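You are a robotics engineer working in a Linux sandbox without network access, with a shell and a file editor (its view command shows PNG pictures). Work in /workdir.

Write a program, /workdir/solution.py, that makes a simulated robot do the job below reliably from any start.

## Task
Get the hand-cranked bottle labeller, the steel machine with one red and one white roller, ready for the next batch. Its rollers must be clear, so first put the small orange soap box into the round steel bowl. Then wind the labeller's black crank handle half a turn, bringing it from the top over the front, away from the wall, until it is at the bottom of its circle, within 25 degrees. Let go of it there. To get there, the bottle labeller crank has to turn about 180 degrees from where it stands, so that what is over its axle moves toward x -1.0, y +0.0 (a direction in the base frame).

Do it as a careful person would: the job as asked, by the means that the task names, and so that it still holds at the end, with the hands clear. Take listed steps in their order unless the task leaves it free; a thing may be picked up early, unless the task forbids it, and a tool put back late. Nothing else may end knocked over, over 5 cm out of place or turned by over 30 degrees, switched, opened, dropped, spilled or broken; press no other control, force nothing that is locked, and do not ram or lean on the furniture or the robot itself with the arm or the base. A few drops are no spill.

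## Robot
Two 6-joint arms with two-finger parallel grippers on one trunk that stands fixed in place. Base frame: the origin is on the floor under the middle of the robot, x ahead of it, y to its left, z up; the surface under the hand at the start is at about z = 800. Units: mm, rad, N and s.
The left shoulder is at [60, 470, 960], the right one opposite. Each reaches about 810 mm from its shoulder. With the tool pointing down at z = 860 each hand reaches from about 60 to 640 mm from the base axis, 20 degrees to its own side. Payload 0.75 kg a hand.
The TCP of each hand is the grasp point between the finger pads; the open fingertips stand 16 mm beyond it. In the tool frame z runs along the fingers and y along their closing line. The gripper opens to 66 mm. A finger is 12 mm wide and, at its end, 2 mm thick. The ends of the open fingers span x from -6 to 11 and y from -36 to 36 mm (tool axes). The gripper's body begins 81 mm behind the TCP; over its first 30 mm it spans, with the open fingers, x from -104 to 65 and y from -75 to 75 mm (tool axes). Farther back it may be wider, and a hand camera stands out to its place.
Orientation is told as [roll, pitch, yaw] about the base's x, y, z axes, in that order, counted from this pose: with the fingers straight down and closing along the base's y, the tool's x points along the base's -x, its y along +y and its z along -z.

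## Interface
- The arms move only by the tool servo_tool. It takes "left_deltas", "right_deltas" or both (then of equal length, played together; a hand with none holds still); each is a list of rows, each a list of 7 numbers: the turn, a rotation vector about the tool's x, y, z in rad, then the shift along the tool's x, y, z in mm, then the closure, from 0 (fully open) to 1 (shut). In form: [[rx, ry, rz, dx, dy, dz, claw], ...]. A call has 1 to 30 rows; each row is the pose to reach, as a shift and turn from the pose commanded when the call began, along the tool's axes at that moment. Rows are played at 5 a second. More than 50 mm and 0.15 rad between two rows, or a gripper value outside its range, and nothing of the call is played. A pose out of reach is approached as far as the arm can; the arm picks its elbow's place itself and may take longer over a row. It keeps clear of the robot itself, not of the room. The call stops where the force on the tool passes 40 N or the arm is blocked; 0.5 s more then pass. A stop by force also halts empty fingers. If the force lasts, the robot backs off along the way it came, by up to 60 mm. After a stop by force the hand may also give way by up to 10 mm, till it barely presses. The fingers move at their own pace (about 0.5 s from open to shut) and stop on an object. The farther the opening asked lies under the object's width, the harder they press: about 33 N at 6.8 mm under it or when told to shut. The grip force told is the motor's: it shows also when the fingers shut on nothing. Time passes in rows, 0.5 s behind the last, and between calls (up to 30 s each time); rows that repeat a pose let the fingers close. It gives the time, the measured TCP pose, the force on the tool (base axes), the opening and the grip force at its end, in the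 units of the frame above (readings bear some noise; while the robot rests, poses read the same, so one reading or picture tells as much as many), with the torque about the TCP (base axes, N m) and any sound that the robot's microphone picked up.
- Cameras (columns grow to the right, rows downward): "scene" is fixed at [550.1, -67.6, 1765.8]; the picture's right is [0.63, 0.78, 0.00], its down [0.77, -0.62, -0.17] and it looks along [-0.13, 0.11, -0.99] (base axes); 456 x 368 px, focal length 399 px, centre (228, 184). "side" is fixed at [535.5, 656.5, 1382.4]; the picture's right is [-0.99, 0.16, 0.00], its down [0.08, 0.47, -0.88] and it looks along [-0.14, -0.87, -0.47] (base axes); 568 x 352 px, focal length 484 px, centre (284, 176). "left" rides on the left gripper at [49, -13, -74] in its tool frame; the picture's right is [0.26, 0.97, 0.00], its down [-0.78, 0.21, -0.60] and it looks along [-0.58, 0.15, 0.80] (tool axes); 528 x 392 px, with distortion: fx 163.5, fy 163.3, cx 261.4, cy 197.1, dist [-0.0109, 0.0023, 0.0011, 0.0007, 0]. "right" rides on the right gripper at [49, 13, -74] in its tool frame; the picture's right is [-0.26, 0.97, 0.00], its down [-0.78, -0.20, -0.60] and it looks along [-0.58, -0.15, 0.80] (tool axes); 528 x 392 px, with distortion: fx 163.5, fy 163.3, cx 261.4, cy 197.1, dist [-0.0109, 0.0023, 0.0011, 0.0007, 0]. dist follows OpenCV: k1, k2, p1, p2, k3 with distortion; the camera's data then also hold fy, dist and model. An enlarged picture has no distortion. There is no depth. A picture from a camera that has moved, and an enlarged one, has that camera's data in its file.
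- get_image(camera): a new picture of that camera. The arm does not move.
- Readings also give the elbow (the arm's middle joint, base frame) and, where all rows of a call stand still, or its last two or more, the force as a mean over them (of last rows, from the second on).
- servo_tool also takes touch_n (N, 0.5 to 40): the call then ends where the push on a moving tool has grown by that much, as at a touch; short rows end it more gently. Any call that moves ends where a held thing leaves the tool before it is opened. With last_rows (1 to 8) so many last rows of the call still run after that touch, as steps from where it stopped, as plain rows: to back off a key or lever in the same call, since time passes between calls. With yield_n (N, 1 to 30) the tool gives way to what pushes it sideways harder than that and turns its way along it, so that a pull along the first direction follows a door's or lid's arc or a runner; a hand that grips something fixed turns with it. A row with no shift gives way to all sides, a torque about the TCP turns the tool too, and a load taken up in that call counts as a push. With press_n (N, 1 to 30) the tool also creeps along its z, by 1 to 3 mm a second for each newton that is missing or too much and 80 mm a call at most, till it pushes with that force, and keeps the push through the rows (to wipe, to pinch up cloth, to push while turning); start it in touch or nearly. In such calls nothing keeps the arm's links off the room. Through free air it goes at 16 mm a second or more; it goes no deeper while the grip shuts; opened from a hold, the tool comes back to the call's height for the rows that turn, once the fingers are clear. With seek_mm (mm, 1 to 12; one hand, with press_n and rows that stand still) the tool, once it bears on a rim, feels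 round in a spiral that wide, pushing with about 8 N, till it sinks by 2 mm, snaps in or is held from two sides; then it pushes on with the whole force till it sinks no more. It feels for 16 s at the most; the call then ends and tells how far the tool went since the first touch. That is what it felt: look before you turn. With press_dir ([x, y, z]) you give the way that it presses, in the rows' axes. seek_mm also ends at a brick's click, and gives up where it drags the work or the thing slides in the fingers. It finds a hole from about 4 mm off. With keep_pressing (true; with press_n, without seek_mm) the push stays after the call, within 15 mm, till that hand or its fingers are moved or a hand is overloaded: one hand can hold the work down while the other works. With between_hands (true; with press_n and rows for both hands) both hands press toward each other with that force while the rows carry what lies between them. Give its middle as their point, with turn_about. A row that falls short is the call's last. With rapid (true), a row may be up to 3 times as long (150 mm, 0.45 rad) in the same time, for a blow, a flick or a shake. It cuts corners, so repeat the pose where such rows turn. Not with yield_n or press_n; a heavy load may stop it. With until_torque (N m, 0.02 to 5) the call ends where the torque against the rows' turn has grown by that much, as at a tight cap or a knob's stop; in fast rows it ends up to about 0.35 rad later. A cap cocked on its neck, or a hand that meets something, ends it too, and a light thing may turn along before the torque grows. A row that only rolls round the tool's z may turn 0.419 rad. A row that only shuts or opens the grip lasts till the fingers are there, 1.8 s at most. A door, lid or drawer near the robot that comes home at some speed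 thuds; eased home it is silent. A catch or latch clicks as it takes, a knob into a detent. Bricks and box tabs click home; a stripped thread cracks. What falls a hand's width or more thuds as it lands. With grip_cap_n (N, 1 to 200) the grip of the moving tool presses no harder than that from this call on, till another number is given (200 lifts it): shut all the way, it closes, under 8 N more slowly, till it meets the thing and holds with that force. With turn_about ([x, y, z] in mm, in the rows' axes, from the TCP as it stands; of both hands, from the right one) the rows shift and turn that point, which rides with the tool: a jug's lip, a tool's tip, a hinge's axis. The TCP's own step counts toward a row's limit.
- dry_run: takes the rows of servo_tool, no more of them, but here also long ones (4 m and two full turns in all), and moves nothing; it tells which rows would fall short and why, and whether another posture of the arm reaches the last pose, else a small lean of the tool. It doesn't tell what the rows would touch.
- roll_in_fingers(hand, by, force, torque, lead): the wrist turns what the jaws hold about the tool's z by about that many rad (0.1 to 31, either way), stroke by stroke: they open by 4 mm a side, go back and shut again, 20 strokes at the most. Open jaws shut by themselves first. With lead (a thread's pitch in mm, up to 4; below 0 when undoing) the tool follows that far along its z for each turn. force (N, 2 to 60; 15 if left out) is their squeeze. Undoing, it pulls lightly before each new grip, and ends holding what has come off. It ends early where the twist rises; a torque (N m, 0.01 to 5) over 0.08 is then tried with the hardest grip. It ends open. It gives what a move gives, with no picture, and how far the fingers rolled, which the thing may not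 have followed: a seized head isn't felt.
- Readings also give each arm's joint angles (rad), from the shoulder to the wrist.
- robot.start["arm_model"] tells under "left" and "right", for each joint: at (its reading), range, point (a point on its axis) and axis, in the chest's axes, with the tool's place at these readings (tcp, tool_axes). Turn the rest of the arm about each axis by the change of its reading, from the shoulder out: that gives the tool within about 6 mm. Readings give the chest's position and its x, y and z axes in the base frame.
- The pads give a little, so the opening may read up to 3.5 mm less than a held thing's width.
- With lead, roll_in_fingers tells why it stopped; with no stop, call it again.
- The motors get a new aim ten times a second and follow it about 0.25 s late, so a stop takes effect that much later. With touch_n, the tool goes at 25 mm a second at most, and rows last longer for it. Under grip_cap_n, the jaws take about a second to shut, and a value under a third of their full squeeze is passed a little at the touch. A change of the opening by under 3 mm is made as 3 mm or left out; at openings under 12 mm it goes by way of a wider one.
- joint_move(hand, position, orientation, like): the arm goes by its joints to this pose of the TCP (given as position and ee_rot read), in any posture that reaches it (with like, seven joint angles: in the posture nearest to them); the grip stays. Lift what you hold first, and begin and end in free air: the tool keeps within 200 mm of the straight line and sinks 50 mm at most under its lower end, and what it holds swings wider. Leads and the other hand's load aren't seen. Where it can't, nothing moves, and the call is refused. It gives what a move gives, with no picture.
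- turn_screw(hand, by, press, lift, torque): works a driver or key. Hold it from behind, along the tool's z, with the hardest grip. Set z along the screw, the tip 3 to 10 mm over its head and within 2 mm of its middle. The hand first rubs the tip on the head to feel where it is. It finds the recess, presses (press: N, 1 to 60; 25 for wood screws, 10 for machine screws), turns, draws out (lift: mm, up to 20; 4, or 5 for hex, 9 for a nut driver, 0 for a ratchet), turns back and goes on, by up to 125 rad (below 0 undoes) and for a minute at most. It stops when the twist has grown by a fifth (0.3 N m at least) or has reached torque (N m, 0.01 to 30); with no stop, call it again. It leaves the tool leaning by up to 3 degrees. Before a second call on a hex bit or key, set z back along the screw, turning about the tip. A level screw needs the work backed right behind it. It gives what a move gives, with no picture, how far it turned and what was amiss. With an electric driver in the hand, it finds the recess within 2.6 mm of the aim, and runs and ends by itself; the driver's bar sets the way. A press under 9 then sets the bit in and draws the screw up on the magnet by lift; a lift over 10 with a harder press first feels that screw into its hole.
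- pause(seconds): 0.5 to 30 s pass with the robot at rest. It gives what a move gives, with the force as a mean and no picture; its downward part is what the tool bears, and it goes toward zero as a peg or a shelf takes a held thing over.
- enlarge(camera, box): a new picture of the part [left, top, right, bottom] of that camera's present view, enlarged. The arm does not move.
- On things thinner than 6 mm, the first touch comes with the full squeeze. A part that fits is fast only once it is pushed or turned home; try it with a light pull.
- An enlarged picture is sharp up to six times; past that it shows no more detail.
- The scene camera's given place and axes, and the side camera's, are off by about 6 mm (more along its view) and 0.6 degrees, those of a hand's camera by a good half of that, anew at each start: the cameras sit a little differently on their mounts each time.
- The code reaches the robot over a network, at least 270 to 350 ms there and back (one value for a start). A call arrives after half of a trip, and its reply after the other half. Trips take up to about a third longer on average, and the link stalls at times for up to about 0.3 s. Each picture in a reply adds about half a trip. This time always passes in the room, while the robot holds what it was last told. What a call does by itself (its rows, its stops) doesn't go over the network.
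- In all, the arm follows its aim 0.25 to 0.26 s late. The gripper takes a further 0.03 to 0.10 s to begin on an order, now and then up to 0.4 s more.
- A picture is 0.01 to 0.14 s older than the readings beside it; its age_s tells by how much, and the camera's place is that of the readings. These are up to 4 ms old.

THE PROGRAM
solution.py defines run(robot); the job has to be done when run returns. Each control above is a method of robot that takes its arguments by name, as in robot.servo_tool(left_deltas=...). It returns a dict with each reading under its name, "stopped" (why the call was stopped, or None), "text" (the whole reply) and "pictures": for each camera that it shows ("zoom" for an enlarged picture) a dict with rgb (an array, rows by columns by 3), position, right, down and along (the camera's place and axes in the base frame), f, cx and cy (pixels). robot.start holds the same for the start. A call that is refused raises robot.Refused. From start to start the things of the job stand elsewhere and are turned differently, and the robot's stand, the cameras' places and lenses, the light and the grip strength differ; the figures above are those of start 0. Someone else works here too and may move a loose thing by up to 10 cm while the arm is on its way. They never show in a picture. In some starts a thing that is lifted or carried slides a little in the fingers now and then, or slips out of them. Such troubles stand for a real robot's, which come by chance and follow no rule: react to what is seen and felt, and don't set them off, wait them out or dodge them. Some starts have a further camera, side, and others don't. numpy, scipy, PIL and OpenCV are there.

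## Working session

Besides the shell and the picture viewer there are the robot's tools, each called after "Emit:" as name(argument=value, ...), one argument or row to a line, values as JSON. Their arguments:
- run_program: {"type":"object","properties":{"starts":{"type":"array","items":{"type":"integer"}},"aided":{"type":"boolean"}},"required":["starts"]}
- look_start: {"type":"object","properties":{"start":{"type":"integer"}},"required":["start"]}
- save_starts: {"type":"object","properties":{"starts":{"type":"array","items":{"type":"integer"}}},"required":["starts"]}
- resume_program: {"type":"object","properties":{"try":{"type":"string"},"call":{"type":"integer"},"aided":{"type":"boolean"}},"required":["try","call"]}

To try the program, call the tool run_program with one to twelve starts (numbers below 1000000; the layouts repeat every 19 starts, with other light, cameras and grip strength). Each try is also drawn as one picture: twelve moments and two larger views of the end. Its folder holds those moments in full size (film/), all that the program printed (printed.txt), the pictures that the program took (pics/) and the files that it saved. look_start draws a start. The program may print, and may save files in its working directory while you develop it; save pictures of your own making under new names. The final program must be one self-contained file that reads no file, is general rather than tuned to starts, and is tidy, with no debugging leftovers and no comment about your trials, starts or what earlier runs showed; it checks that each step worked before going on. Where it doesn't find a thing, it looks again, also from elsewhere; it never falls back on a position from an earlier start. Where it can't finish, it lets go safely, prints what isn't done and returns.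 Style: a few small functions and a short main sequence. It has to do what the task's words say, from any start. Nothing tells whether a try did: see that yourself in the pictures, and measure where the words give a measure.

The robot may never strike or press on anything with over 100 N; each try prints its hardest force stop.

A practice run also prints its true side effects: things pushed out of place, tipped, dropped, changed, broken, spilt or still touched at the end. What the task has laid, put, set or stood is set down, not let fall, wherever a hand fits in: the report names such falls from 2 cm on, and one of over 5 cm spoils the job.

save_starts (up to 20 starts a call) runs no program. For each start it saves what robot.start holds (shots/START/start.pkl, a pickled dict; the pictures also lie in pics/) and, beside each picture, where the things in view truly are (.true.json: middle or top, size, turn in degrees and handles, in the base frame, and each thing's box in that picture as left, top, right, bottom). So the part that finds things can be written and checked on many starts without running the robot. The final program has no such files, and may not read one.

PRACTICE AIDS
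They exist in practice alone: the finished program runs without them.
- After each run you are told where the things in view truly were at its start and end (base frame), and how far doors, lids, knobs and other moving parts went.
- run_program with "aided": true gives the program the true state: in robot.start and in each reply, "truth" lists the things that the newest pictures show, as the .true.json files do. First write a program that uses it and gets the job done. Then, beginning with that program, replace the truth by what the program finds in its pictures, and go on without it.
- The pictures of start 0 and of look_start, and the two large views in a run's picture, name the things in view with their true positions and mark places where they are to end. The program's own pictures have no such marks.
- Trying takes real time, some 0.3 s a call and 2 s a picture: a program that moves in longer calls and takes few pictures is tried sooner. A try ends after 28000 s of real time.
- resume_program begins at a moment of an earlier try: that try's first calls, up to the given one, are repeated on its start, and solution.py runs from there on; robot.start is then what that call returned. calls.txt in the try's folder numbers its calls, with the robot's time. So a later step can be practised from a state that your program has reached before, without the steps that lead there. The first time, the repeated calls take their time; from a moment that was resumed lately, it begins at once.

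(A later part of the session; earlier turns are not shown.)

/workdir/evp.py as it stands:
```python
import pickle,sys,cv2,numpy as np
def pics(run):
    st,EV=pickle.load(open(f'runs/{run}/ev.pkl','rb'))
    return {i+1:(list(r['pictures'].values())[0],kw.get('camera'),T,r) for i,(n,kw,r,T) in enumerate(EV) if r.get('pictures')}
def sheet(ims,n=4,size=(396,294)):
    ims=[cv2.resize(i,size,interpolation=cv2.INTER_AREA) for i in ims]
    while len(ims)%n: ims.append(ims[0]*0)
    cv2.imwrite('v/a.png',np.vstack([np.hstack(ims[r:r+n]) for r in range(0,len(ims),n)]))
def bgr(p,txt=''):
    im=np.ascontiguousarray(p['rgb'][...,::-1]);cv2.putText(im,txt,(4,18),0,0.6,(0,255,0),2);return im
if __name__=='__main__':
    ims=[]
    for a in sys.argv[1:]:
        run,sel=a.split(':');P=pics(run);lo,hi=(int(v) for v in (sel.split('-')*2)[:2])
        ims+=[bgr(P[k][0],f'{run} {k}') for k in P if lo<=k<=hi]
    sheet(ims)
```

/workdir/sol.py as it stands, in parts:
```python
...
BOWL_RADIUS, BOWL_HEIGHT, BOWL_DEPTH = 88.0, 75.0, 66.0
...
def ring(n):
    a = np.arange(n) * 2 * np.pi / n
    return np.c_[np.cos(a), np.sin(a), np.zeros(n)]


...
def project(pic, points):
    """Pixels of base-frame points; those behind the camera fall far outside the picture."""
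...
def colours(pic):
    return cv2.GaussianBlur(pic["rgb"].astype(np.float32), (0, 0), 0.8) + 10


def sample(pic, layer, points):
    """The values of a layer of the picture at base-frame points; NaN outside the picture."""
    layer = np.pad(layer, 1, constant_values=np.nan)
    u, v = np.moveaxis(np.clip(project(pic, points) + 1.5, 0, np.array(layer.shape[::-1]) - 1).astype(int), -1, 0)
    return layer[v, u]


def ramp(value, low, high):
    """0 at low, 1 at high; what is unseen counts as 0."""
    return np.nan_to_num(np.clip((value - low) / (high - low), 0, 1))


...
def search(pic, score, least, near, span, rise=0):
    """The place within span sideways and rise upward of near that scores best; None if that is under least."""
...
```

```bash
cd /workdir; tail -n +12 runs/015_start6005/log.txt | sed 's/box \[\] None None crank None//; s/c None//' | cut -c1-100; grep -B4 -A4 stopped runs/015_start4003/log.txt | sed 's/box \[\] None None crank None//; s/c None//'; python evp.py 015_start6005:14-35
```

```text
12 r 26.2 [619. -72. 955.] lag [ 3. -0. -2.] F [-20. -20.  -1.] w 66  
13 r 28.4 [646. -72. 936.] lag [ 2. -1. -1.] F [-24. -22.   0.] w 66  
14 r 29.8 [647. -72. 935.] lag [ 1. -1. -1.] F [-4. -3.  4.] w 32  
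15 r 32.3 [639. -80. 974.] lag [-1.  1. 37.] F [  1.  -0. -10.] w 32  
# 15 pick_box  
16 r 35.5 [ 497. -106. 1042.] lag [-2. -2. 24.] F [  0.   2. -10.] w 32  
# 17 search None 
# 17 set_in_bowl None 
18 r 39.4 [ 305. -329. 1090.] lag [-5. -1.  2.] F [11.  8.  5.] w 32  
# 19 search [496.   4. 875.] 
20 r 44.8 [ 491. -112. 1045.] lag [4. 4. 0.] F [-17. -14.  -7.] w 32  
# 21 search None 
# 21 set_in_bowl None 
22 r 48.9 [ 303. -327. 1089.] lag [-3. -3.  3.] F [11.  8.  4.] w 32  
# 23 search [496.   4. 875.] 
24 r 54.5 [ 493. -112. 1044.] lag [2. 4. 1.] F [-16. -14.  -7.] w 32  
# 25 search None 
# 25 set_in_bowl None 
26 r 58.6 [ 306. -327. 1089.] lag [-6. -3.  3.] F [12.  7.  4.] w 32  
# 27 search [496.   4. 875.] 
28 r 65.8 [ 641.  -80. 1021.] lag [1. 2. 1.] F [-13. -13.  -2.] w 32  
29 r 69.7 [648. -73. 938.] lag [-0.  0. -4.] F [4. 4. 5.] w 32  
30 r 70.8 [648. -73. 937.] lag [0. 0. 1.] F [-6. -7.  1.] w 32  
31 r 72.0 [647. -74. 937.] lag [1. 0. 1.] F [-19. -19.  -0.] w 56  
32 r 75.2 [ 621.  -78. 1042.] lag [-4. -1. 30.] F [ 6.  5. -6.] w 56  
# 32 let_go None 
33 l 76.3 [ 299.  330. 1069.] lag [ 1. -0.  1.] F [1. 1. 1.] w 66  
34 r 77.5 [ 620.  -78. 1048.] lag [-3. -1. 25.] F [-3. -6. -7.] w 66  
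35 r 81.3 [ 304. -328. 1091.] lag [-4. -2.  1.] F [11.  8.  6.] w 66  
13 r 26.3 [659. -75. 936.] lag [ 2. -2. -2.] F [-24. -22.  -1.] w 66  
14 r 28.3 [660. -75. 936.] lag [ 1. -1. -2.] F [-20. -17.   1.] w 32  
15 r 30.9 [651. -82. 976.] lag [-2.  0. 37.] F [14. 11. -6.] w 32  
# 15 pick_box  
16 r 32.3 [646. -82. 970.] lag [-155.  -56.   97.] F [-25. -22.  -6.] w 32  stopped in row 3 (right hand): the force on the tool passed its limit at 40 N (the reading
17 r 34.7 [636. -84. 971.] lag [-99. -38.  74.] F [-26. -22.  -6.] w 32  stopped in row 9 (right hand): the force on the tool passed its limit at 40 N (the reading
# 18 search None 
# 18 set_in_bowl None 
19 r 39.7 [ 303. -325. 1085.] lag [-3. -5.  7.] F [12.  8.  4.] w 32  
# 20 search [492. -28. 875.] 
```

View /workdir/v/a.png

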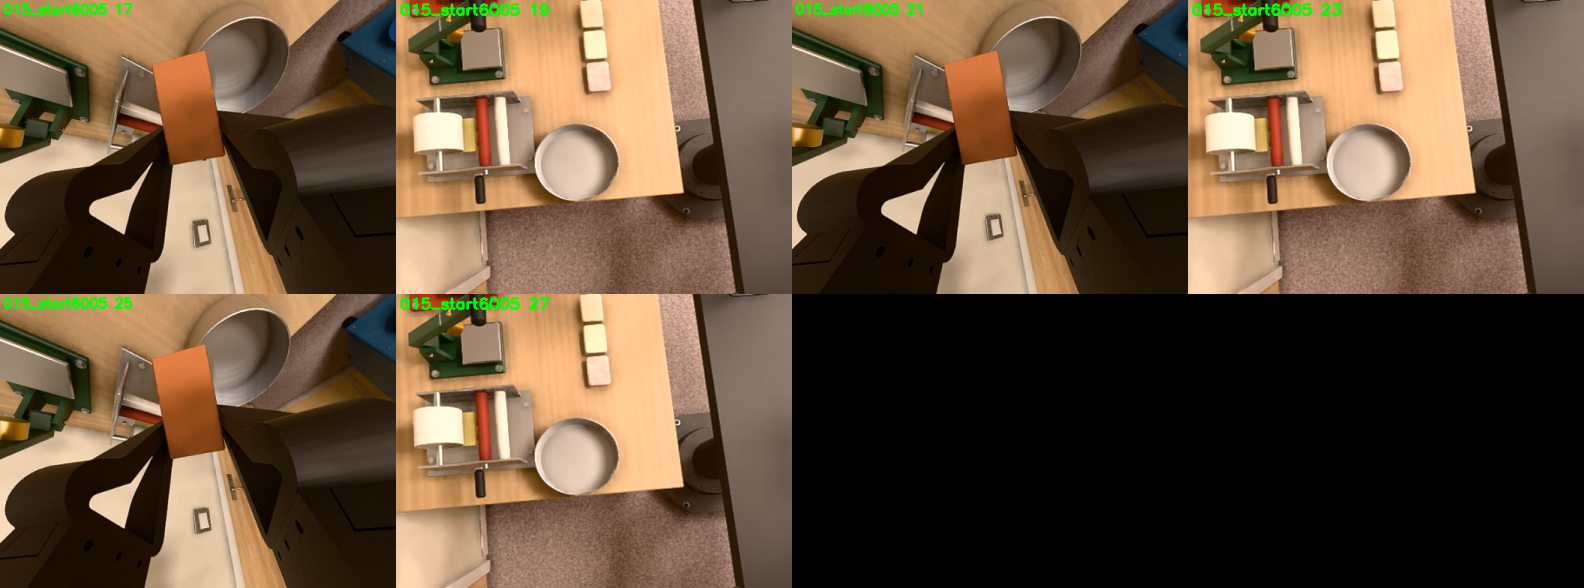

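```bash
cd /workdir; cat > t18.py <<'E'
import glob,pickle,re,os; from sol import *; from evp import pics
from multiprocessing import Pool
np.set_printoptions(precision=2,suppress=True,linewidth=170)
def looks():
    out=[]
    for d in sorted(glob.glob('runs/0*/log.txt')):
        run=d.split('/')[1]
        if run[:3] not in('009','010','012','014','015'): continue
        P=pics(run);ref=None;n=0;seen=0
        for l in open(d):
            m=re.match(r'# (\d+) search (None|\[(.*?)\])',l)
            if not m: continue
            k=int(m[1]);n+=1
            if k not in P or n==1: continue
            if P[k][1]=='scene': ref=np.array(m[3].split(),float);j=0;continue
            pic=P[k][0]
            if pic['position'][0]<560: out.append((f'{run} {k}',j,pic,ref))
            j+=1
    return out
def score2(pic,places):
    r, g, b = np.moveaxis(np.log(colours(pic)), -1, 0)
    dv, du = np.gradient(cv2.GaussianBlur(np.dstack([g / 2, r - b]), (0, 0), 1.2), axis=(0, 1))
    edge = ((dv - 1j * du) ** 2).sum(-1) / ((du ** 2 + dv ** 2).sum(-1) + 1e-5)
    rim = places[:, None] + BOWL_RADIUS * ring(48)
    pixels = project(pic, rim) @ [1, 1j]
    along = np.exp(-2j * np.angle(np.roll(pixels, 1, 1) - np.roll(pixels, -1, 1)))
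    return ramp((sample(pic, edge, rim) * along).real, 0.85, 0.97).mean(1)
def one(c):
    name,j,pic,ref=c;res=[]
    for f in (bowl_score,score2):
        s=np.arange(-132,133,6);pl=ref+np.stack(np.meshgrid(s,s,np.arange(-24,25,6)),-1).reshape(-1,3)
        sc=f(pic,pl);d=norm((pl-ref)[:,:2],axis=1)
        p=search(pic,f,0,ref,30,24);t=f(pic,p[None])[0]
        res+=[t,sc[d>55].max(),*(p-ref)]
    return name,j,np.array(res)
if __name__=='__main__':
    with Pool(2) as p: R=p.map(one,looks())
    pickle.dump(R,open('bowl2.pkl','wb'))
    for j in (0,1):
        A=np.array([r[2] for r in R if r[1]==j]);print('look',j,len(A));print(np.percentile(A,[0,5,25,50,75,95,100],axis=0))
        for r in sorted([r for r in R if r[1]==j],key=lambda r:r[2][0])[:6]: print(r)
E
python t18.py
```

```text
multiprocessing.pool.RemoteTraceback: 
"""
Traceback (most recent call last):
  File "/workdir/t18.py", line 33, in one
    p=search(pic,f,0,ref,30,24);t=f(pic,p[None])[0]
                                        ~^^^^^^
TypeError: 'NoneType' object is not subscriptable
"""

The above exception was the direct cause of the following exception:

Traceback (most recent call last):
  File "/workdir/t18.py", line 37, in <module>
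    with Pool(2) as p: R=p.map(one,looks())
                         ~~~~~^^^^^^^^^^^^^
TypeError: 'NoneType' object is not subscriptable
```

```bash
cd /workdir; sed -i 's/search(pic,f,0,ref/search(pic,f,-1,ref/' t18.py; python t18.py
```

```text
look 0 35
[[  0.     0.13 -36.   -36.   -30.     0.01   0.15 -27.   -19.5  -24.  ]
 [  0.38   0.2  -15.45 -18.   -22.5    0.48   0.24  -8.4  -15.9  -20.4 ]
 [  0.45   0.25  -3.    -6.     0.     0.55   0.27  -1.5   -3.75   0.  ]
 [  0.52   0.29   0.     0.    12.     0.57   0.32   1.5    0.     9.  ]
 [  0.56   0.35   7.5    4.5   16.5    0.66   0.38   7.5    4.5   15.  ]
 [  0.65   0.44  10.5   13.35  21.45   0.73   0.45  12.3   19.2   22.95]
 [  0.68   0.47  13.5   19.5   28.5    0.77   0.47  31.5   27.    28.5 ]]
('015_start4003 18', 0, array([  0.  ,   0.13, -36.  , -36.  , -30.  ,   0.01,   0.15,  31.5 ,  25.5 ,   3.  ]))
('015_start6005 17', 0, array([ 0.36,  0.21,  3.  , -3.  , 18.  ,  0.53,  0.24,  3.  , -1.5 , 15.  ]))
('015_start6005 25', 0, array([ 0.38,  0.31,  0.  , -1.5 , 13.5 ,  0.56,  0.34,  0.  , -1.5 , 13.5 ]))
('015_start6005 21', 0, array([ 0.4 ,  0.27,  3.  , -3.  , 16.5 ,  0.54,  0.31,  3.  , -3.  , 16.5 ]))
('015_start5004 16', 0, array([  0.4 ,   0.3 ,   9.  , -18.  , -22.5 ,   0.47,   0.35,   7.5 , -19.5 , -24.  ]))
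('009_start1 17', 0, array([ 0.42,  0.3 ,  0.  ,  3.  , 18.  ,  0.63,  0.35,  1.5 ,  4.5 , 15.  ]))
look 1 31
[[  0.32   0.17 -24.   -15.   -10.5    0.34   0.24 -25.5  -15.   -10.5 ]
 [  0.36   0.18 -10.5  -12.75  -8.25   0.39   0.24  -9.   -12.75  -8.25]
 [  0.43   0.21  -6.    -6.    -1.5    0.47   0.26  -3.75  -6.75  -2.25]
 [  0.47   0.22   0.     1.5    1.5    0.5    0.27   0.     1.5    1.5 ]
 [  0.49   0.25   3.    10.5    5.25   0.53   0.31   3.    10.5    5.25]
 [  0.53   0.28   8.25  25.5   11.25   0.6    0.35   8.25  21.    11.25]
 [  0.54   0.31  10.5   27.    15.     0.67   0.41  10.5   27.    12.  ]]
('014_start5 41', 1, array([  0.32,   0.22, -10.5 ,  27.  ,  -7.5 ,   0.4 ,   0.27,  -3.  ,  18.  ,  12.  ]))
('014_start3 40', 1, array([ 0.35,  0.22,  3.  , 12.  , 15.  ,  0.34,  0.26,  3.  , 13.5 , 12.  ]))
('009_start1 19', 1, array([ 0.37,  0.28, -6.  ,  9.  ,  9.  ,  0.39,  0.3 , -3.  , 10.5 ,  9.  ]))
('015_start8007 19', 1, array([0.39, 0.23, 1.5 , 1.5 , 0.  , 0.47, 0.26, 1.5 , 1.5 , 1.5 ]))
('009_start9 20', 1, array([  0.4 ,   0.25, -24.  ,  -4.5 ,   0.  ,   0.42,   0.41, -25.5 ,  -6.  ,   1.5 ]))
('015_start2001 19', 1, array([  0.41,   0.21,  10.5 , -10.5 ,  -7.5 ,   0.45,   0.24,  10.5 , -10.5 ,  -7.5 ]))
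```

```bash
cd /workdir && ls && cat sol.py
```

```text
ana.py
base.py
bowl.pkl
bowl2.pkl
col.py
dev.py
drop.py
dump.py
ev.py
evp.py
exp_box.py
exp_flat.py
kin.py
lg.py
m.py
mont.py
per.py
pics
runs
shots
sol.py
sol_v1.py
solution.py
start0
summ.py
t1.py
t10.py
t11.py
t12.py
t13.py
t14.py
t15.py
t16.py
t17.py
t18.py
t2.py
t3.py
t4.py
t5.py
t6.py
t7.py
t8.py
t9.py
tips.py
v
"""Puts the soap box from the labeller's rollers into the bowl, then winds the crank to the bottom."""
from collections import namedtuple
from itertools import product

import cv2
import numpy as np
from numpy.linalg import norm
from scipy import ndimage
from scipy.optimize import least_squares
from scipy.spatial.transform import Rotation as Rot

X, Y, Z = np.eye(3)
DOWN = np.diag([-1.0, 1.0, -1.0])

# Sizes of the things, in mm. The labeller's place is that of its red roller; its axle lies along y.
TABLE = 800.0
AXLE_HEIGHT, ROLLER_TOP = 75.0, 87.0
CRANK_RADIUS, HANDLE_OUT = 53.0, 137.0
BOWL_RADIUS, BOWL_HEIGHT, BOWL_DEPTH = 88.0, 75.0, 66.0
BOX_SIZE = np.array([85.0, 32.0, 60.0])

# The arm: wrist to TCP, usable shoulder to wrist, and how far the soft joints hang under a rising aim.
HAND_LENGTH, ARM_REACH, RISE_LAG = 200.0, 598.0, 22.0
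HAND_CAMERA = (77, 22, -54)
HAND_CORNERS = [(22, 55, -50), (-22, 55, -50), (20, 75, -81), (-104, 30, -81), (45, 30, -160), HAND_CAMERA]
FAR, NEAR = 90.0, 55.0

Pose = namedtuple("Pose", "p R")
Grasp = namedtuple("Grasp", "p R arm width opening foot")


class Trouble(Exception):
    """A step could not be done."""


def ring(n):
    a = np.arange(n) * 2 * np.pi / n
    return np.c_[np.cos(a), np.sin(a), np.zeros(n)]


def unit(v):
    return v / norm(v)


def tilted(tilt, heading):
    """Tool axes with the fingers raised from straight down toward a heading (degrees), closing level."""
    return Rot.from_euler("yz", [-tilt, heading], degrees=True).as_matrix() @ DOWN


def heading_of(v):
    return np.degrees(np.arctan2(v[1], v[0]))


# ---------------------------------------------------------------- seeing

SIDES = ring(24)[:, :2]
BOX_CORNERS = np.array(list(product((-0.5, 0.5), repeat=3))) * BOX_SIZE
BOX_RESTS = [(Rot.from_euler("xyz", [roll, pitch, yaw], degrees=True).as_matrix(), odds)
             for roll, pitch, odds in ((0, 0, 0), (90, 0, 0), (0, 90, 5)) for yaw in (0, 45, 90, 135)]
HANDLE_SHAPE = np.concatenate([ring(16)[:, [0, 2, 1]] * r + y * Y
                               for r, y in ((6.5, -30), (10, -26.5), (10, 26.5), (6.5, 30))])


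def project(pic, points):
    """Pixels of base-frame points; those behind the camera fall far outside the picture."""
    d = points - pic["position"]
    uv = d @ np.c_[pic["right"], pic["down"]] / np.maximum(d @ pic["along"], 1e-3)[..., None]
    if "dist" in pic:
        r2 = np.minimum((uv ** 2).sum(-1, keepdims=True), 5)
        uv = uv * (1 + pic["dist"][0] * r2 + pic["dist"][1] * r2 ** 2)
    return uv * pic["f"] + [pic["cx"], pic["cy"]]


def colours(pic):
    return cv2.GaussianBlur(pic["rgb"].astype(np.float32), (0, 0), 0.8) + 10


def sample(pic, layer, points):
    """The values of a layer of the picture at base-frame points; NaN outside the picture."""
    layer = np.pad(layer, 1, constant_values=np.nan)
    u, v = np.moveaxis(np.clip(project(pic, points) + 1.5, 0, np.array(layer.shape[::-1]) - 1).astype(int), -1, 0)
    return layer[v, u]


def ramp(value, low, high):
    """0 at low, 1 at high; what is unseen counts as 0."""
    return np.nan_to_num(np.clip((value - low) / (high - low), 0, 1))


def labeller_score(pic, places):
    """A red roller with a white one in front of it, and nothing red around them."""
    r, g, b = np.moveaxis(np.log(colours(pic)), -1, 0)
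    red = r - 2 * g + b
    roller = places[:, None] + np.outer([-74, -62, -50, -38, 38, 50, 62, 74], Y) + 5 * Z
    flanks, ends = np.hstack([roller - 40 * X, roller + 28 * X]), places[:, None] + [92 * Y, -92 * Y]
    return (ramp(sample(pic, red, roller), 0.2, 0.7).mean(1)
            * ramp(sample(pic, b, roller - 40 * X) - sample(pic, b, roller), 0.4, 1.2).mean(1)
            * (1 - ramp(sample(pic, red, flanks), 0.2, 0.5).mean(1)) ** 2
            * (1 - ramp(sample(pic, red, ends), 0.2, 0.5).mean(1) / 2))


def bowl_score(pic, places):
    """The share of the rim that shows as an edge along it, with greyer steel inside than outside."""
    r, g, b = np.moveaxis(np.log(colours(pic)), -1, 0)
    dv, du = np.gradient(cv2.GaussianBlur(np.dstack([g / 2, r - b]), (0, 0), 1.2), axis=(0, 1))
    edge = ((dv - 1j * du) ** 2).sum(-1) / ((du ** 2 + dv ** 2).sum(-1) + 1e-5)
    inside, rim, outside = (places[:, None] + (BOWL_RADIUS + k) * ring(48) for k in (-6, 0, 6))
    pixels = project(pic, rim) @ [1, 1j]
    along = np.exp(-2j * np.angle(np.roll(pixels, 1, 1) - np.roll(pixels, -1, 1)))
    warmer = sample(pic, r - b, outside) - sample(pic, r - b, inside)
    return (ramp((sample(pic, edge, rim) * along).real, 0.85, 0.97) * ramp(warmer, -0.03, 0.1)).mean(1)


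def search(pic, score, least, near, span, rise=0):
    """The place within span sideways and rise upward of near that scores best; None if that is under least."""
    for across, upward, step in ((span, rise, 6), (6, min(rise, 6), 1.5)):
        s = np.arange(-across, across + 1, step)
        places = near + np.stack(np.meshgrid(s, s, np.arange(-upward, upward + 1, step)), -1).reshape(-1, 3)
        scores = score(pic, places)
        near = places[np.argmax(scores)]
    return near if scores.max() > least else None


def find_labeller(pic):
    return search(pic, labeller_score, 0.35, np.array([550, 0, TABLE + AXLE_HEIGHT]), 420)


def find_bowl(pic):
    """The middle of the bowl's rim and whether the orange box shows inside it; None if the bowl isn't seen."""
    bowl = search(pic, bowl_score, 0.5, np.array([450, 0, TABLE + BOWL_HEIGHT]), 420)
    if bowl is None:
        return None
    opening = bowl + np.concatenate([radius * ring(radius) for radius in range(5, 75, 5)])
    return bowl, ramp(sample(pic, 1.0 * orange_mask(pic), opening), 0, 1).mean() > 0.025


def outlines(mask):
    """The convex outline, told by its extent toward each side, of every fair-sized blob that is wholly in view."""
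    mask = cv2.morphologyEx(mask.astype(np.uint8), cv2.MORPH_OPEN, np.ones((3, 3)))
    blobs = [blob[:, 0] for blob in cv2.findContours(mask, cv2.RETR_EXTERNAL, cv2.CHAIN_APPROX_NONE)[0]]
    return [(blob @ SIDES.T).max(0) + 0.5 for blob in blobs
            if len(blob) > 50 and blob.min() > 0 and (blob.max(0) + 1 < mask.shape[::-1]).all()]


def rough_place(pic, outline, shape, R):
    """About where a shape must be to show at this spot and this large."""
    middle = (outline[[0, 6]] - outline[[12, 18]]) / 2
    ray = 300 * (pic["along"] + np.c_[pic["right"], pic["down"]] @ (middle - [pic["cx"], pic["cy"]]) / pic["f"])
    size = np.ptp(project(pic, pic["position"] + ray + shape @ R.T) @ SIDES.T, axis=0).mean()
    return pic["position"] + ray * size / (2 * outline.mean())


def fit_outline(pic, outline, shape, guess, slack):
    """Shifts and turns a shape from guess, by about slack, till it shows this outline. Gives misfit and pose."""
    def pose(v):
        return Pose(guess.p + v[:3] * slack[:3], Rot.from_rotvec(v[3:] * slack[3:]).as_matrix() @ guess.R)

    def misfit(v):
        p, R = pose(v)
        return np.r_[((project(pic, p + shape @ R.T) @ SIDES.T).max(0) - outline) / (0.4 + outline.mean() / 35), v]

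    best = least_squares(misfit, np.zeros(6), loss="soft_l1", max_nfev=25)
    return best.cost, pose(best.x)


def best_fit(fits, most):
    cost, pose = min(fits, key=lambda fit: fit[0], default=(np.inf, None))
    return pose if cost < most else None


def find_handle(pic, near):
    """The pose of the black handle, somewhere within the crank's sweep of near; None if it isn't seen."""
    grey, fits = np.log(colours(pic)).mean(-1), []
    for level in np.arange(3.0, 4.7, 0.1):
        for outline in outlines(grey < level):
            p = rough_place(pic, outline, HANDLE_SHAPE, np.eye(3))
            if norm(p - near) < 2.3 * CRANK_RADIUS and abs(p[1] - near[1]) < 60:
                fits.append(fit_outline(pic, outline, HANDLE_SHAPE, Pose(p, np.eye(3)), (50, 50, 50, 0.08, 0.01, 0.08)))
    return best_fit(fits, 6)


def orange_mask(pic, hue=0.41, spread=0.18, strength=0.3):
    """Pixels about this hue (0 red, 1 yellow) and at least this strong that are redder than wood."""
    r, g, b = np.moveaxis(colours(pic), -1, 0)
    return ((abs(g - b - hue * (r - b)) < spread * (r - b)) & (r - b > np.maximum(strength * r, 35))
            & (r / g > 1.13 * np.median(r / g)))


def box_outlines(pic):
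    """Outlines of orange things, at several levels as cameras differ: alone, then joined with a cream face."""
    for hue, strength in product((0.33, 0.41, 0.49), np.arange(0.3, 0.7, 0.05)):
        yield from outlines(orange_mask(pic, hue, 0.1, strength))
    orange, blue = orange_mask(pic, strength=0.4), colours(pic)[..., 2]
    for level in range(80, 201, 15):
        blobs, count = ndimage.label(ndimage.binary_closing(orange | (blue > level)))
        yield from outlines((ndimage.mean(orange, blobs, range(count + 1)) > 0.12)[blobs])


def at_height(pic, p, height):
    """The point at this height that shows where p does."""
    ray = p - pic["position"]
    return pic["position"] + ray * (height - pic["position"][2]) / ray[2]


def find_box(pic, axle, near, span):
    """The pose of the orange box, resting on the rollers or the table within span of near; None if it isn't seen."""
    fits = []
    for outline, (R, odds) in product(box_outlines(pic), BOX_RESTS):
        p = rough_place(pic, outline, BOX_CORNERS, R)
        on_rollers = abs(p[0] - axle[0]) < 80 and abs(p[1] - axle[1]) < 100
        height = TABLE + (ROLLER_TOP if on_rollers else 4) + abs(R[2]) @ BOX_SIZE / 2
        above = pic["position"][2] - height
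        if abs(p[2] - height) < 30 + 0.2 * above and norm((p - near)[:2]) < span:
            guess = Pose(at_height(pic, p, height), R)
            cost, (p, R) = fit_outline(pic, outline, BOX_CORNERS, guess, (80, 80, 15, 0.07, 0.07, 1))
            fits.append((cost + odds, Pose(at_height(pic, p, height) if above > 400 else p, R)))
    return best_fit(fits, 12)


# ---------------------------------------------------------------- moving

class Arm:
    """One arm. It keeps the pose last commanded (aim), which rows count from, beside the measured one (at)."""

    def __init__(self, robot, side):
        self.robot, self.side, self.closure = robot, side, 0.0
        self.outward = 1 if side == "left" else -1
        self.shoulder = np.array(robot.start["chest position"]) + [60, 470 * self.outward, 0]
        self.read(robot.start)
        self.aim = self.at

    def read(self, reply):
        turn = Rot.from_euler("xyz", reply[self.side + "_ee_rot"]).as_matrix()
        self.at = Pose(np.array(reply[self.side + "_position"]), turn @ DOWN)
        self.width = reply[self.side + "_width"]

    def picture(self):
        return self.robot.get_image(camera=self.side)["pictures"][self.side]

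    def overreach(self, p, R):
        """The line from the shoulder to the wrist for this pose, and how much too long it is."""
        line = p - HAND_LENGTH * R[:, 2] - self.shoulder
        return unit(line), norm(line) - ARM_REACH

    def reaches(self, p, R):
        return self.overreach(p, R)[1] < -8

    def within_reach(self, p, R):
        line, excess = self.overreach(p, R)
        return Pose(p - max(excess, 0) * line, R)

    def holds_box(self):
        return self.closure == 1 and 24 < self.width < 63

    def play(self, poses, **options):
        """One servo call through these poses. False if it was stopped or fell short."""
        rows = [[*Rot.from_matrix(self.aim.R.T @ R).as_rotvec(), *(p - self.aim.p) @ self.aim.R, self.closure]
                for p, R in poses]
        reply = self.robot.servo_tool(**{self.side + "_deltas": np.array(rows).tolist()}, **options)
        self.read(reply)
        done = not reply["stopped"] and "out of reach" not in reply["text"]
        self.aim = poses[-1] if done else self.at
        return done

    def follow(self, path, R, speed):
        """Leads the aim through the points of path at speed (mm/s), turning evenly to R. False if it ended early."""
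        path = np.r_[[self.aim.p], path]
        way = np.r_[0, np.cumsum(norm(np.diff(path, axis=0), axis=1))]
        turn = Rot.from_matrix(self.aim.R.T @ R).as_rotvec()
        count = 1 + int(max(way[-1] * 5 / speed, norm(turn) / 0.1))
        poses = [self.within_reach(np.array([np.interp(k * way[-1], way, axis) for axis in path.T]),
                                   self.aim.R @ Rot.from_rotvec(k * turn).as_matrix())
                 for k in np.arange(1, count + 1) / count]
        return all(self.play(poses[i:i + 30]) for i in range(0, count, 30))

    def move(self, p, R, speed=110):
        """Goes straight to a pose. Joint friction alone can set off a force stop, so it tries once more, slowly."""
        for pace in (speed, min(speed, 25)):
            lead = RISE_LAG * Z * (p[2] > self.at.p[2] + 5)
            if self.follow([self.at.p + lead, p + lead], R, pace):
                return True
        return False

    def settle(self, p, R):
        """Goes slowly to a pose and makes up for what the tool trails. False if it stays well short."""
        self.move(p, R, 30)
        for _ in range(2):
            if 3 < norm(p - self.at.p) < 25:
                self.follow([self.aim.p + p - self.at.p], R, 20)
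        return norm(p - self.at.p) < 10

    def grip(self, opening, force=25):
        self.closure = 1 - opening / 66
        self.play([self.aim], grip_cap_n=force)

    def back_off(self, distance, opening=66):
        """Stops pressing, opens the fingers and draws back along them."""
        self.move(self.at.p, self.aim.R, 50)
        self.grip(opening)
        self.move(self.at.p - distance * self.aim.R[:, 2], self.aim.R, 50)

    def park(self):
        """Opens empty fingers, rises clear of the things on the table and goes to the side."""
        if self.closure and not self.holds_box():
            self.grip(66)
        if self.at.p[2] < TABLE + 170:
            self.move(np.r_[(self.at.p - 40 * self.aim.R[:, 2])[:2], TABLE + 190], self.aim.R, 80)
        self.move(np.array([300, 330 * self.outward, TABLE + 270]), DOWN, 140)


def views(robot, arms):
    """Pictures of the table: from the fixed camera, again with the arms aside, then from each hand."""
    yield robot.get_image(camera="scene")["pictures"]["scene"]
    for arm in arms:
        arm.park()
    yield robot.get_image(camera="scene")["pictures"]["scene"]
    for (x, tilt), arm in product(((400, 0), (500, 20)), arms):
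        arm.move(np.array([x, 120 * arm.outward, TABLE + 250]), tilted(tilt, -15 * arm.outward))
        pic = arm.picture()
        arm.park()
        yield pic


def locate(robot, arms, find, name):
    for pic in views(robot, arms):
        found = find(pic)
        if found is not None:
            return found
    raise Trouble(f"the {name} was not found")


def close_in(arm, thing, grasp_for, find):
    """Looks at a thing from ever closer, as the hand lies off its readings, till it is seen where expected."""
    back = FAR
    for _ in range(6):
        p, R = grasp_for(thing)[:2]
        arm.move(p - back * R[:, 2], R, 110 if back > NEAR else 50)
        seen = find(arm.picture(), thing)
        if seen is None:
            back = min(back + 30, 150)
            continue
        shift, thing = norm(seen.p - thing.p), seen
        if back == NEAR and shift < 12:
            return thing
        back = FAR if shift > 35 else NEAR
    return None


# ---------------------------------------------------------------- the soap box

def intrusion(p, R, opening, axle, bowl):
    """How deep the hand, on its way in to this pose, would be in the bowl, the labeller or what lies on the table."""
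    side = np.array([(0, opening / 2 + 5, 16), *HAND_CORNERS])
    hand = np.r_[side, side * [1, -1, 1]]
    corners = p + np.r_[hand, hand - FAR * Z] @ R.T
    in_labeller = (abs(corners[:, :2] - axle[:2] - [25, 0]) < [110, 100]).all(1)
    top = TABLE + np.select([in_labeller, norm(corners - p, axis=1) > 60], [ROLLER_TOP + 10, 35], 3)
    in_bowl = np.minimum(BOWL_RADIUS + 15 - norm((corners - bowl)[:, :2], axis=1), bowl[2] + 8 - corners[:, 2])
    return max(0, *(top - corners[:, 2]), *in_bowl)


def plan_grasp(arms, box, axle, bowl):
    """The grasp of the box's upper part that is as upright and square as reach and room allow."""
    up = np.argmax(abs(box.R[2]))
    across = 2 if up == 1 else 1
    height, width, length = BOX_SIZE[[up, across, 3 - up - across]]
    opening = min(width + max(12, norm((box.p - bowl)[:2]) - BOWL_RADIUS - 30), 66)
    plans = []
    for arm, flip, skew, tilt, end in product(arms, (-90, 90), range(-18, 19, 6), range(8, 69, 4), (0, -1, 1)):
        heading = heading_of(box.R[:, across]) + flip
        R, ahead = tilted(tilt, heading + skew), tilted(90, heading)[:, 2]
        p = box.p + (height / 2 - 9) * Z + end * (length / 2 - 18) * ahead
        if arm.reaches(p, R) and unit(box.p - arm.shoulder) @ ahead > -0.2:
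            cost = tilt ** 2 / 30 + abs(skew) * width / 12 + 8 * abs(end) + 5 * intrusion(p, R, opening, axle, bowl)
            plans.append((cost, Grasp(p, R, arm, width, opening, (box.p - height / 2 * Z - p) @ R)))
    if not plans:
        raise Trouble("the soap box lies out of reach")
    return min(plans, key=lambda plan: plan[0])[1]


def pick_box(arm, box, axle, bowl):
    """Grips and lifts the box. Gives the grasp, or None if the fingers didn't get it."""
    box = close_in(arm, box, lambda seen: plan_grasp([arm], seen, axle, bowl),
                   lambda pic, last: find_box(pic, axle, last.p, 130))
    if box is None:
        return None
    grasp = plan_grasp([arm], box, axle, bowl)
    arm.grip(grasp.opening)
    arm.settle(grasp.p - 35 * grasp.R[:, 2], grasp.R)
    if arm.settle(grasp.p, grasp.R):
        arm.grip(0)
    if not arm.holds_box() or abs(arm.width - grasp.width) > 6:
        arm.back_off(FAR, grasp.opening)
        return None
    toward_shoulder = unit((arm.shoulder - grasp.p) * [1, 1, 0])
    arm.move(np.r_[grasp.p[:2], max(grasp.p[2] + 55, TABLE + 175)] + 12 * toward_shoulder, grasp.R, 50)
    return grasp


def let_go(arm):
    """Opens the fingers round the box that has been set down, and leaves upward."""
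    arm.move(arm.at.p, arm.aim.R, 50)
    arm.grip(min(arm.width + 24, 66))
    arm.move(arm.at.p + 100 * Z - 30 * arm.aim.R[:, 2], arm.aim.R, 60)


def set_in_bowl(arm, grasp, bowl):
    """Sights the rim from beside the bowl and from over it, then sets the box on its floor if all is well."""
    heading, tilt = heading_of(bowl - arm.shoulder), max(np.degrees(np.arccos(-grasp.R[2, 2])) / 2, 10)
    while tilt < 45 and not arm.reaches(bowl + 100 * Z, tilted(tilt, heading)):
        tilt += 3
    R, ahead = tilted(tilt, heading), tilted(90, heading)[:, 2]
    beside = 75 * arm.outward * np.cross(Z, ahead) - 3 * tilt * ahead
    for offset, span, least in ((beside + 170 * Z, 132, 0.4), (115 * Z - 25 * ahead, 30, 0.22)):
        arm.move(bowl + offset, R, 80)
        bowl = search(arm.picture(), bowl_score, least, bowl, span, 24) if arm.holds_box() else None
        if bowl is None:
            return
    down = bowl - BOWL_DEPTH * Z - R @ grasp.foot - 5 * ahead
    down[2] = max(down[2], bowl[2] - (R @ HAND_CAMERA)[2]) - 5
    arm.settle(down + 85 * Z, R)
    arm.move(down, R, 30)
    if arm.holds_box() and arm.at.p[2] < down[2] + 40:
        let_go(arm)


def deliver(robot, arms, grasp, bowl):
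    """Takes the held box to the bowl, looking for the bowl anew if need be; else sets it back where it was."""
    arm = grasp.arm
    try:
        for _ in range(3):
            set_in_bowl(arm, grasp, bowl)
            arm.park()
            if not arm.holds_box():
                return
            bowl, _ = locate(robot, arms, find_bowl, "bowl")
        raise Trouble("the soap box could not be lowered into the bowl")
    finally:
        if arm.holds_box():
            arm.move(grasp.p + 90 * Z, grasp.R, 80)
            arm.move(grasp.p, grasp.R, 30)
            let_go(arm)


def clear_rollers(robot, arms, axle):
    """Brings the box into the bowl, from wherever it lies, till it is seen there."""
    for tries_left in range(5, -1, -1):
        for arm in arms:
            arm.park()
        bowl, box_inside = locate(robot, arms, find_bowl, "bowl")
        if box_inside:
            return
        if not tries_left:
            raise Trouble("the soap box could not be brought into the bowl")
        box = locate(robot, arms, lambda pic: find_box(pic, axle, (axle + bowl) / 2, 300), "soap box")
        grasp = pick_box(plan_grasp(arms, box, axle, bowl).arm, box, axle, bowl)
        if grasp:
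            deliver(robot, arms, grasp, bowl)


# ---------------------------------------------------------------- the crank

CRANK_FINGERS = tilted(62, -45)[:, 2]
CRANK_JAW = unit(np.cross(Y, CRANK_FINGERS))
CRANK_HAND = np.c_[np.cross(CRANK_JAW, CRANK_FINGERS), CRANK_JAW, CRANK_FINGERS]


def on_circle(angle):
    """The handle's offset from the axle when wound this many degrees from the top over the front."""
    a = np.radians(angle)
    return CRANK_RADIUS * (np.multiply.outer(np.cos(a), Z) - np.multiply.outer(np.sin(a), X))


def sight_handle(arm, near):
    handle = close_in(arm, Pose(near, np.eye(3)), lambda seen: Pose(seen.p + 5 * Y, CRANK_HAND),
                      lambda pic, last: find_handle(pic, last.p))
    if handle is None:
        raise Trouble("the crank handle was not found")
    return handle.p


def sweep(arm, start, first, last):
    """Leads the tool, which is at start for the angle first, round the handle's circle to the angle last."""
    angles = np.linspace(first, last, 2 + int(abs(last - first) / 3))
    for part in np.array_split(angles[1:], 1 + len(angles) // 14):
        arm.follow(start - on_circle(first) + on_circle(part), CRANK_HAND, 16)


def pull_handle(arm, handle, angle, goal):
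    """Over the top and front: draws the handle along, loose between the fingers, so that it can turn in them."""
    if arm.settle(handle + 5 * Y, CRANK_HAND):
        arm.grip(26)
        sweep(arm, handle + 5 * Y, angle, goal)


def push_handle(arm, handle, angle, goal):
    """Under the axle the fingers have no room round the handle: pushes it on in the notch between their tips."""
    arm.grip(12)
    if arm.settle(handle - 38 * CRANK_FINGERS, CRANK_HAND):
        sweep(arm, handle - 29 * CRANK_FINGERS + arm.aim.p - arm.at.p, angle, goal)


def wind_crank(arm, axle):
    """Winds the handle stroke by stroke, and measures its angle after each."""
    handle = sight_handle(arm, axle + HANDLE_OUT * Y + on_circle(0))
    hub, angle = handle - on_circle(0), 0
    for _ in range(6):
        stroke, goal = (pull_handle, 130) if angle < 80 else (push_handle, 176)
        stroke(arm, handle, angle, goal)
        arm.back_off(FAR)
        handle = sight_handle(arm, hub + on_circle(110 if stroke is pull_handle else goal))
        angle = (np.degrees(np.arctan2(hub[0] - handle[0], handle[2] - hub[2])) + 60) % 360 - 60
        if angle > 170:
            break
    if abs(angle - 180) > 20:
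        raise Trouble(f"the crank stands {angle:.0f} degrees from the top")


def run(robot):
    arms = [Arm(robot, "left"), Arm(robot, "right")]
    steps = ["put the soap box into the bowl", "wind the crank to the bottom"]
    try:
        axle = locate(robot, arms, find_labeller, "labeller")
        clear_rollers(robot, arms, axle)
        steps.pop(0)
        wind_crank(arms[0], axle)
        print("Done: the soap box is in the bowl and the crank handle is at the bottom.")
    except (Trouble, robot.Refused) as trouble:
        print(f"Not done: {'; '.join(steps)}. Reason: {trouble}.")
    for arm in arms:
        arm.park()
```

```bash
cd /workdir && cat dev.py drop.py evp.py t18.py
```

```text
# ---- development wrapper
import pickle
np.set_printoptions(precision=0,suppress=True,linewidth=170)
_run=run; _EV=[]; _T={}
def _tr():
    b=_T.get('picked soap box',{});c=_T.get('bottle labeller crank',{})
    return f"box {[int(v) for v in b.get('centre',[])]} {b.get('yaw')} {b.get('tilt')} crank {c.get('now')}"
class _Spy:
    def __init__(s,r): s._r=r;s.start=r.start;s.Refused=r.Refused;_T.update({t['name']:t for t in r.start.get('truth',[])})
    def __getattr__(s,n):
        def f(**kw):
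            r=getattr(s._r,n)(**kw);_T.update({t['name']:t for t in r.get('truth',[])})
            _EV.append((n,kw,dict(r),dict(_T)));return r
        return f
_L=open('log.txt','w')
def _wrap(name):
    g=globals();f=g[name]
    def w(*a,**k):
        r=f(*a,**k);v=r.p if isinstance(r,Pose) else r if isinstance(r,(np.ndarray,bool,np.bool_)) or r is None else ''
        print('#',len(_EV),name,v,_tr(),file=_L,flush=True);return r
    g[name]=w
for _n in 'search find_box find_handle pick_box set_in_bowl pull_handle push_handle let_go'.split(): _wrap(_n)
_play=Arm.play
def _p(s,poses,**k):
    r=_play(s,poses,**k);e=_EV[-1][2]
    print(len(_EV),s.side[0],e['t'],s.at.p,'lag',poses[-1].p-s.at.p,'F',np.array(e[s.side+'_force']),'w',round(s.width),'c',_T.get('bottle labeller crank',{}).get('now'),(e['stopped'] or '')[:90],file=_L,flush=True);return r
Arm.play=_p
def run(robot):
    try: _run(_Spy(robot))
    finally: pickle.dump((robot.start,_EV),open('ev.pkl','wb'))

# ---- drop experiment
_deliver=deliver;_dropped=[]
def deliver(robot,arms,grasp,bowl):
    arm=grasp.arm
    if _dropped: return _deliver(robot,arms,grasp,bowl)
    _dropped.append(1)
    rng=np.random.default_rng(int(abs(bowl[0]*7+bowl[1]*3)))
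    k=rng.uniform(0.35,1.0)
    heading = heading_of(bowl - arm.shoulder); ahead=tilted(90, heading)[:, 2]
    tilt=56-27*k
    end=bowl+75 * arm.outward * np.cross(Z, ahead) - 3 * 29 * ahead+170*Z
    arm.move(arm.at.p+k*(end-arm.at.p),tilted(tilt,heading_of(grasp.R[:,2])*(1-k)+heading*k),80)
    arm.grip(45)
    for a in arms: a.park()
    pic=robot.get_image(camera='scene')['pictures']['scene']
    b=_T.get('picked soap box')
    print('k',k,_tr())
    if 0:
        u,v=project(pic,np.array(b['centre'],float)); robot.enlarge(camera='scene',box=[int(u-45),int(v-36),int(u+45),int(v+36)])
    if STOP_AFTER_DROP: raise Trouble('stop')
def wind_crank(arm,axle): pass
import pickle,sys,cv2,numpy as np
def pics(run):
    st,EV=pickle.load(open(f'runs/{run}/ev.pkl','rb'))
    return {i+1:(list(r['pictures'].values())[0],kw.get('camera'),T,r) for i,(n,kw,r,T) in enumerate(EV) if r.get('pictures')}
def sheet(ims,n=4,size=(396,294)):
    ims=[cv2.resize(i,size,interpolation=cv2.INTER_AREA) for i in ims]
    while len(ims)%n: ims.append(ims[0]*0)
    cv2.imwrite('v/a.png',np.vstack([np.hstack(ims[r:r+n]) for r in range(0,len(ims),n)]))
def bgr(p,txt=''):
    im=np.ascontiguousarray(p['rgb'][...,::-1]);cv2.putText(im,txt,(4,18),0,0.6,(0,255,0),2);return im
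if __name__=='__main__':
    ims=[]
    for a in sys.argv[1:]:
        run,sel=a.split(':');P=pics(run);lo,hi=(int(v) for v in (sel.split('-')*2)[:2])
        ims+=[bgr(P[k][0],f'{run} {k}') for k in P if lo<=k<=hi]
    sheet(ims)
import glob,pickle,re,os; from sol import *; from evp import pics
from multiprocessing import Pool
np.set_printoptions(precision=2,suppress=True,linewidth=170)
def looks():
    out=[]
    for d in sorted(glob.glob('runs/0*/log.txt')):
        run=d.split('/')[1]
        if run[:3] not in('009','010','012','014','015'): continue
        P=pics(run);ref=None;n=0;seen=0
        for l in open(d):
            m=re.match(r'# (\d+) search (None|\[(.*?)\])',l)
            if not m: continue
            k=int(m[1]);n+=1
            if k not in P or n==1: continue
            if P[k][1]=='scene': ref=np.array(m[3].split(),float);j=0;continue
            pic=P[k][0]
            if pic['position'][0]<560: out.append((f'{run} {k}',j,pic,ref))
            j+=1
    return out
def score2(pic,places):
    r, g, b = np.moveaxis(np.log(colours(pic)), -1, 0)
    dv, du = np.gradient(cv2.GaussianBlur(np.dstack([g / 2, r - b]), (0, 0), 1.2), axis=(0, 1))
    edge = ((dv - 1j * du) ** 2).sum(-1) / ((du ** 2 + dv ** 2).sum(-1) + 1e-5)
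    rim = places[:, None] + BOWL_RADIUS * ring(48)
    pixels = project(pic, rim) @ [1, 1j]
    along = np.exp(-2j * np.angle(np.roll(pixels, 1, 1) - np.roll(pixels, -1, 1)))
    return ramp((sample(pic, edge, rim) * along).real, 0.85, 0.97).mean(1)
def one(c):
    name,j,pic,ref=c;res=[]
    for f in (bowl_score,score2):
        s=np.arange(-132,133,6);pl=ref+np.stack(np.meshgrid(s,s,np.arange(-24,25,6)),-1).reshape(-1,3)
        sc=f(pic,pl);d=norm((pl-ref)[:,:2],axis=1)
        p=search(pic,f,-1,ref,30,24);t=f(pic,p[None])[0]
        res+=[t,sc[d>55].max(),*(p-ref)]
    return name,j,np.array(res)
if __name__=='__main__':
    with Pool(2) as p: R=p.map(one,looks())
    pickle.dump(R,open('bowl2.pkl','wb'))
    for j in (0,1):
        A=np.array([r[2] for r in R if r[1]==j]);print('look',j,len(A));print(np.percentile(A,[0,5,25,50,75,95,100],axis=0))
        for r in sorted([r for r in R if r[1]==j],key=lambda r:r[2][0])[:6]: print(r)
```

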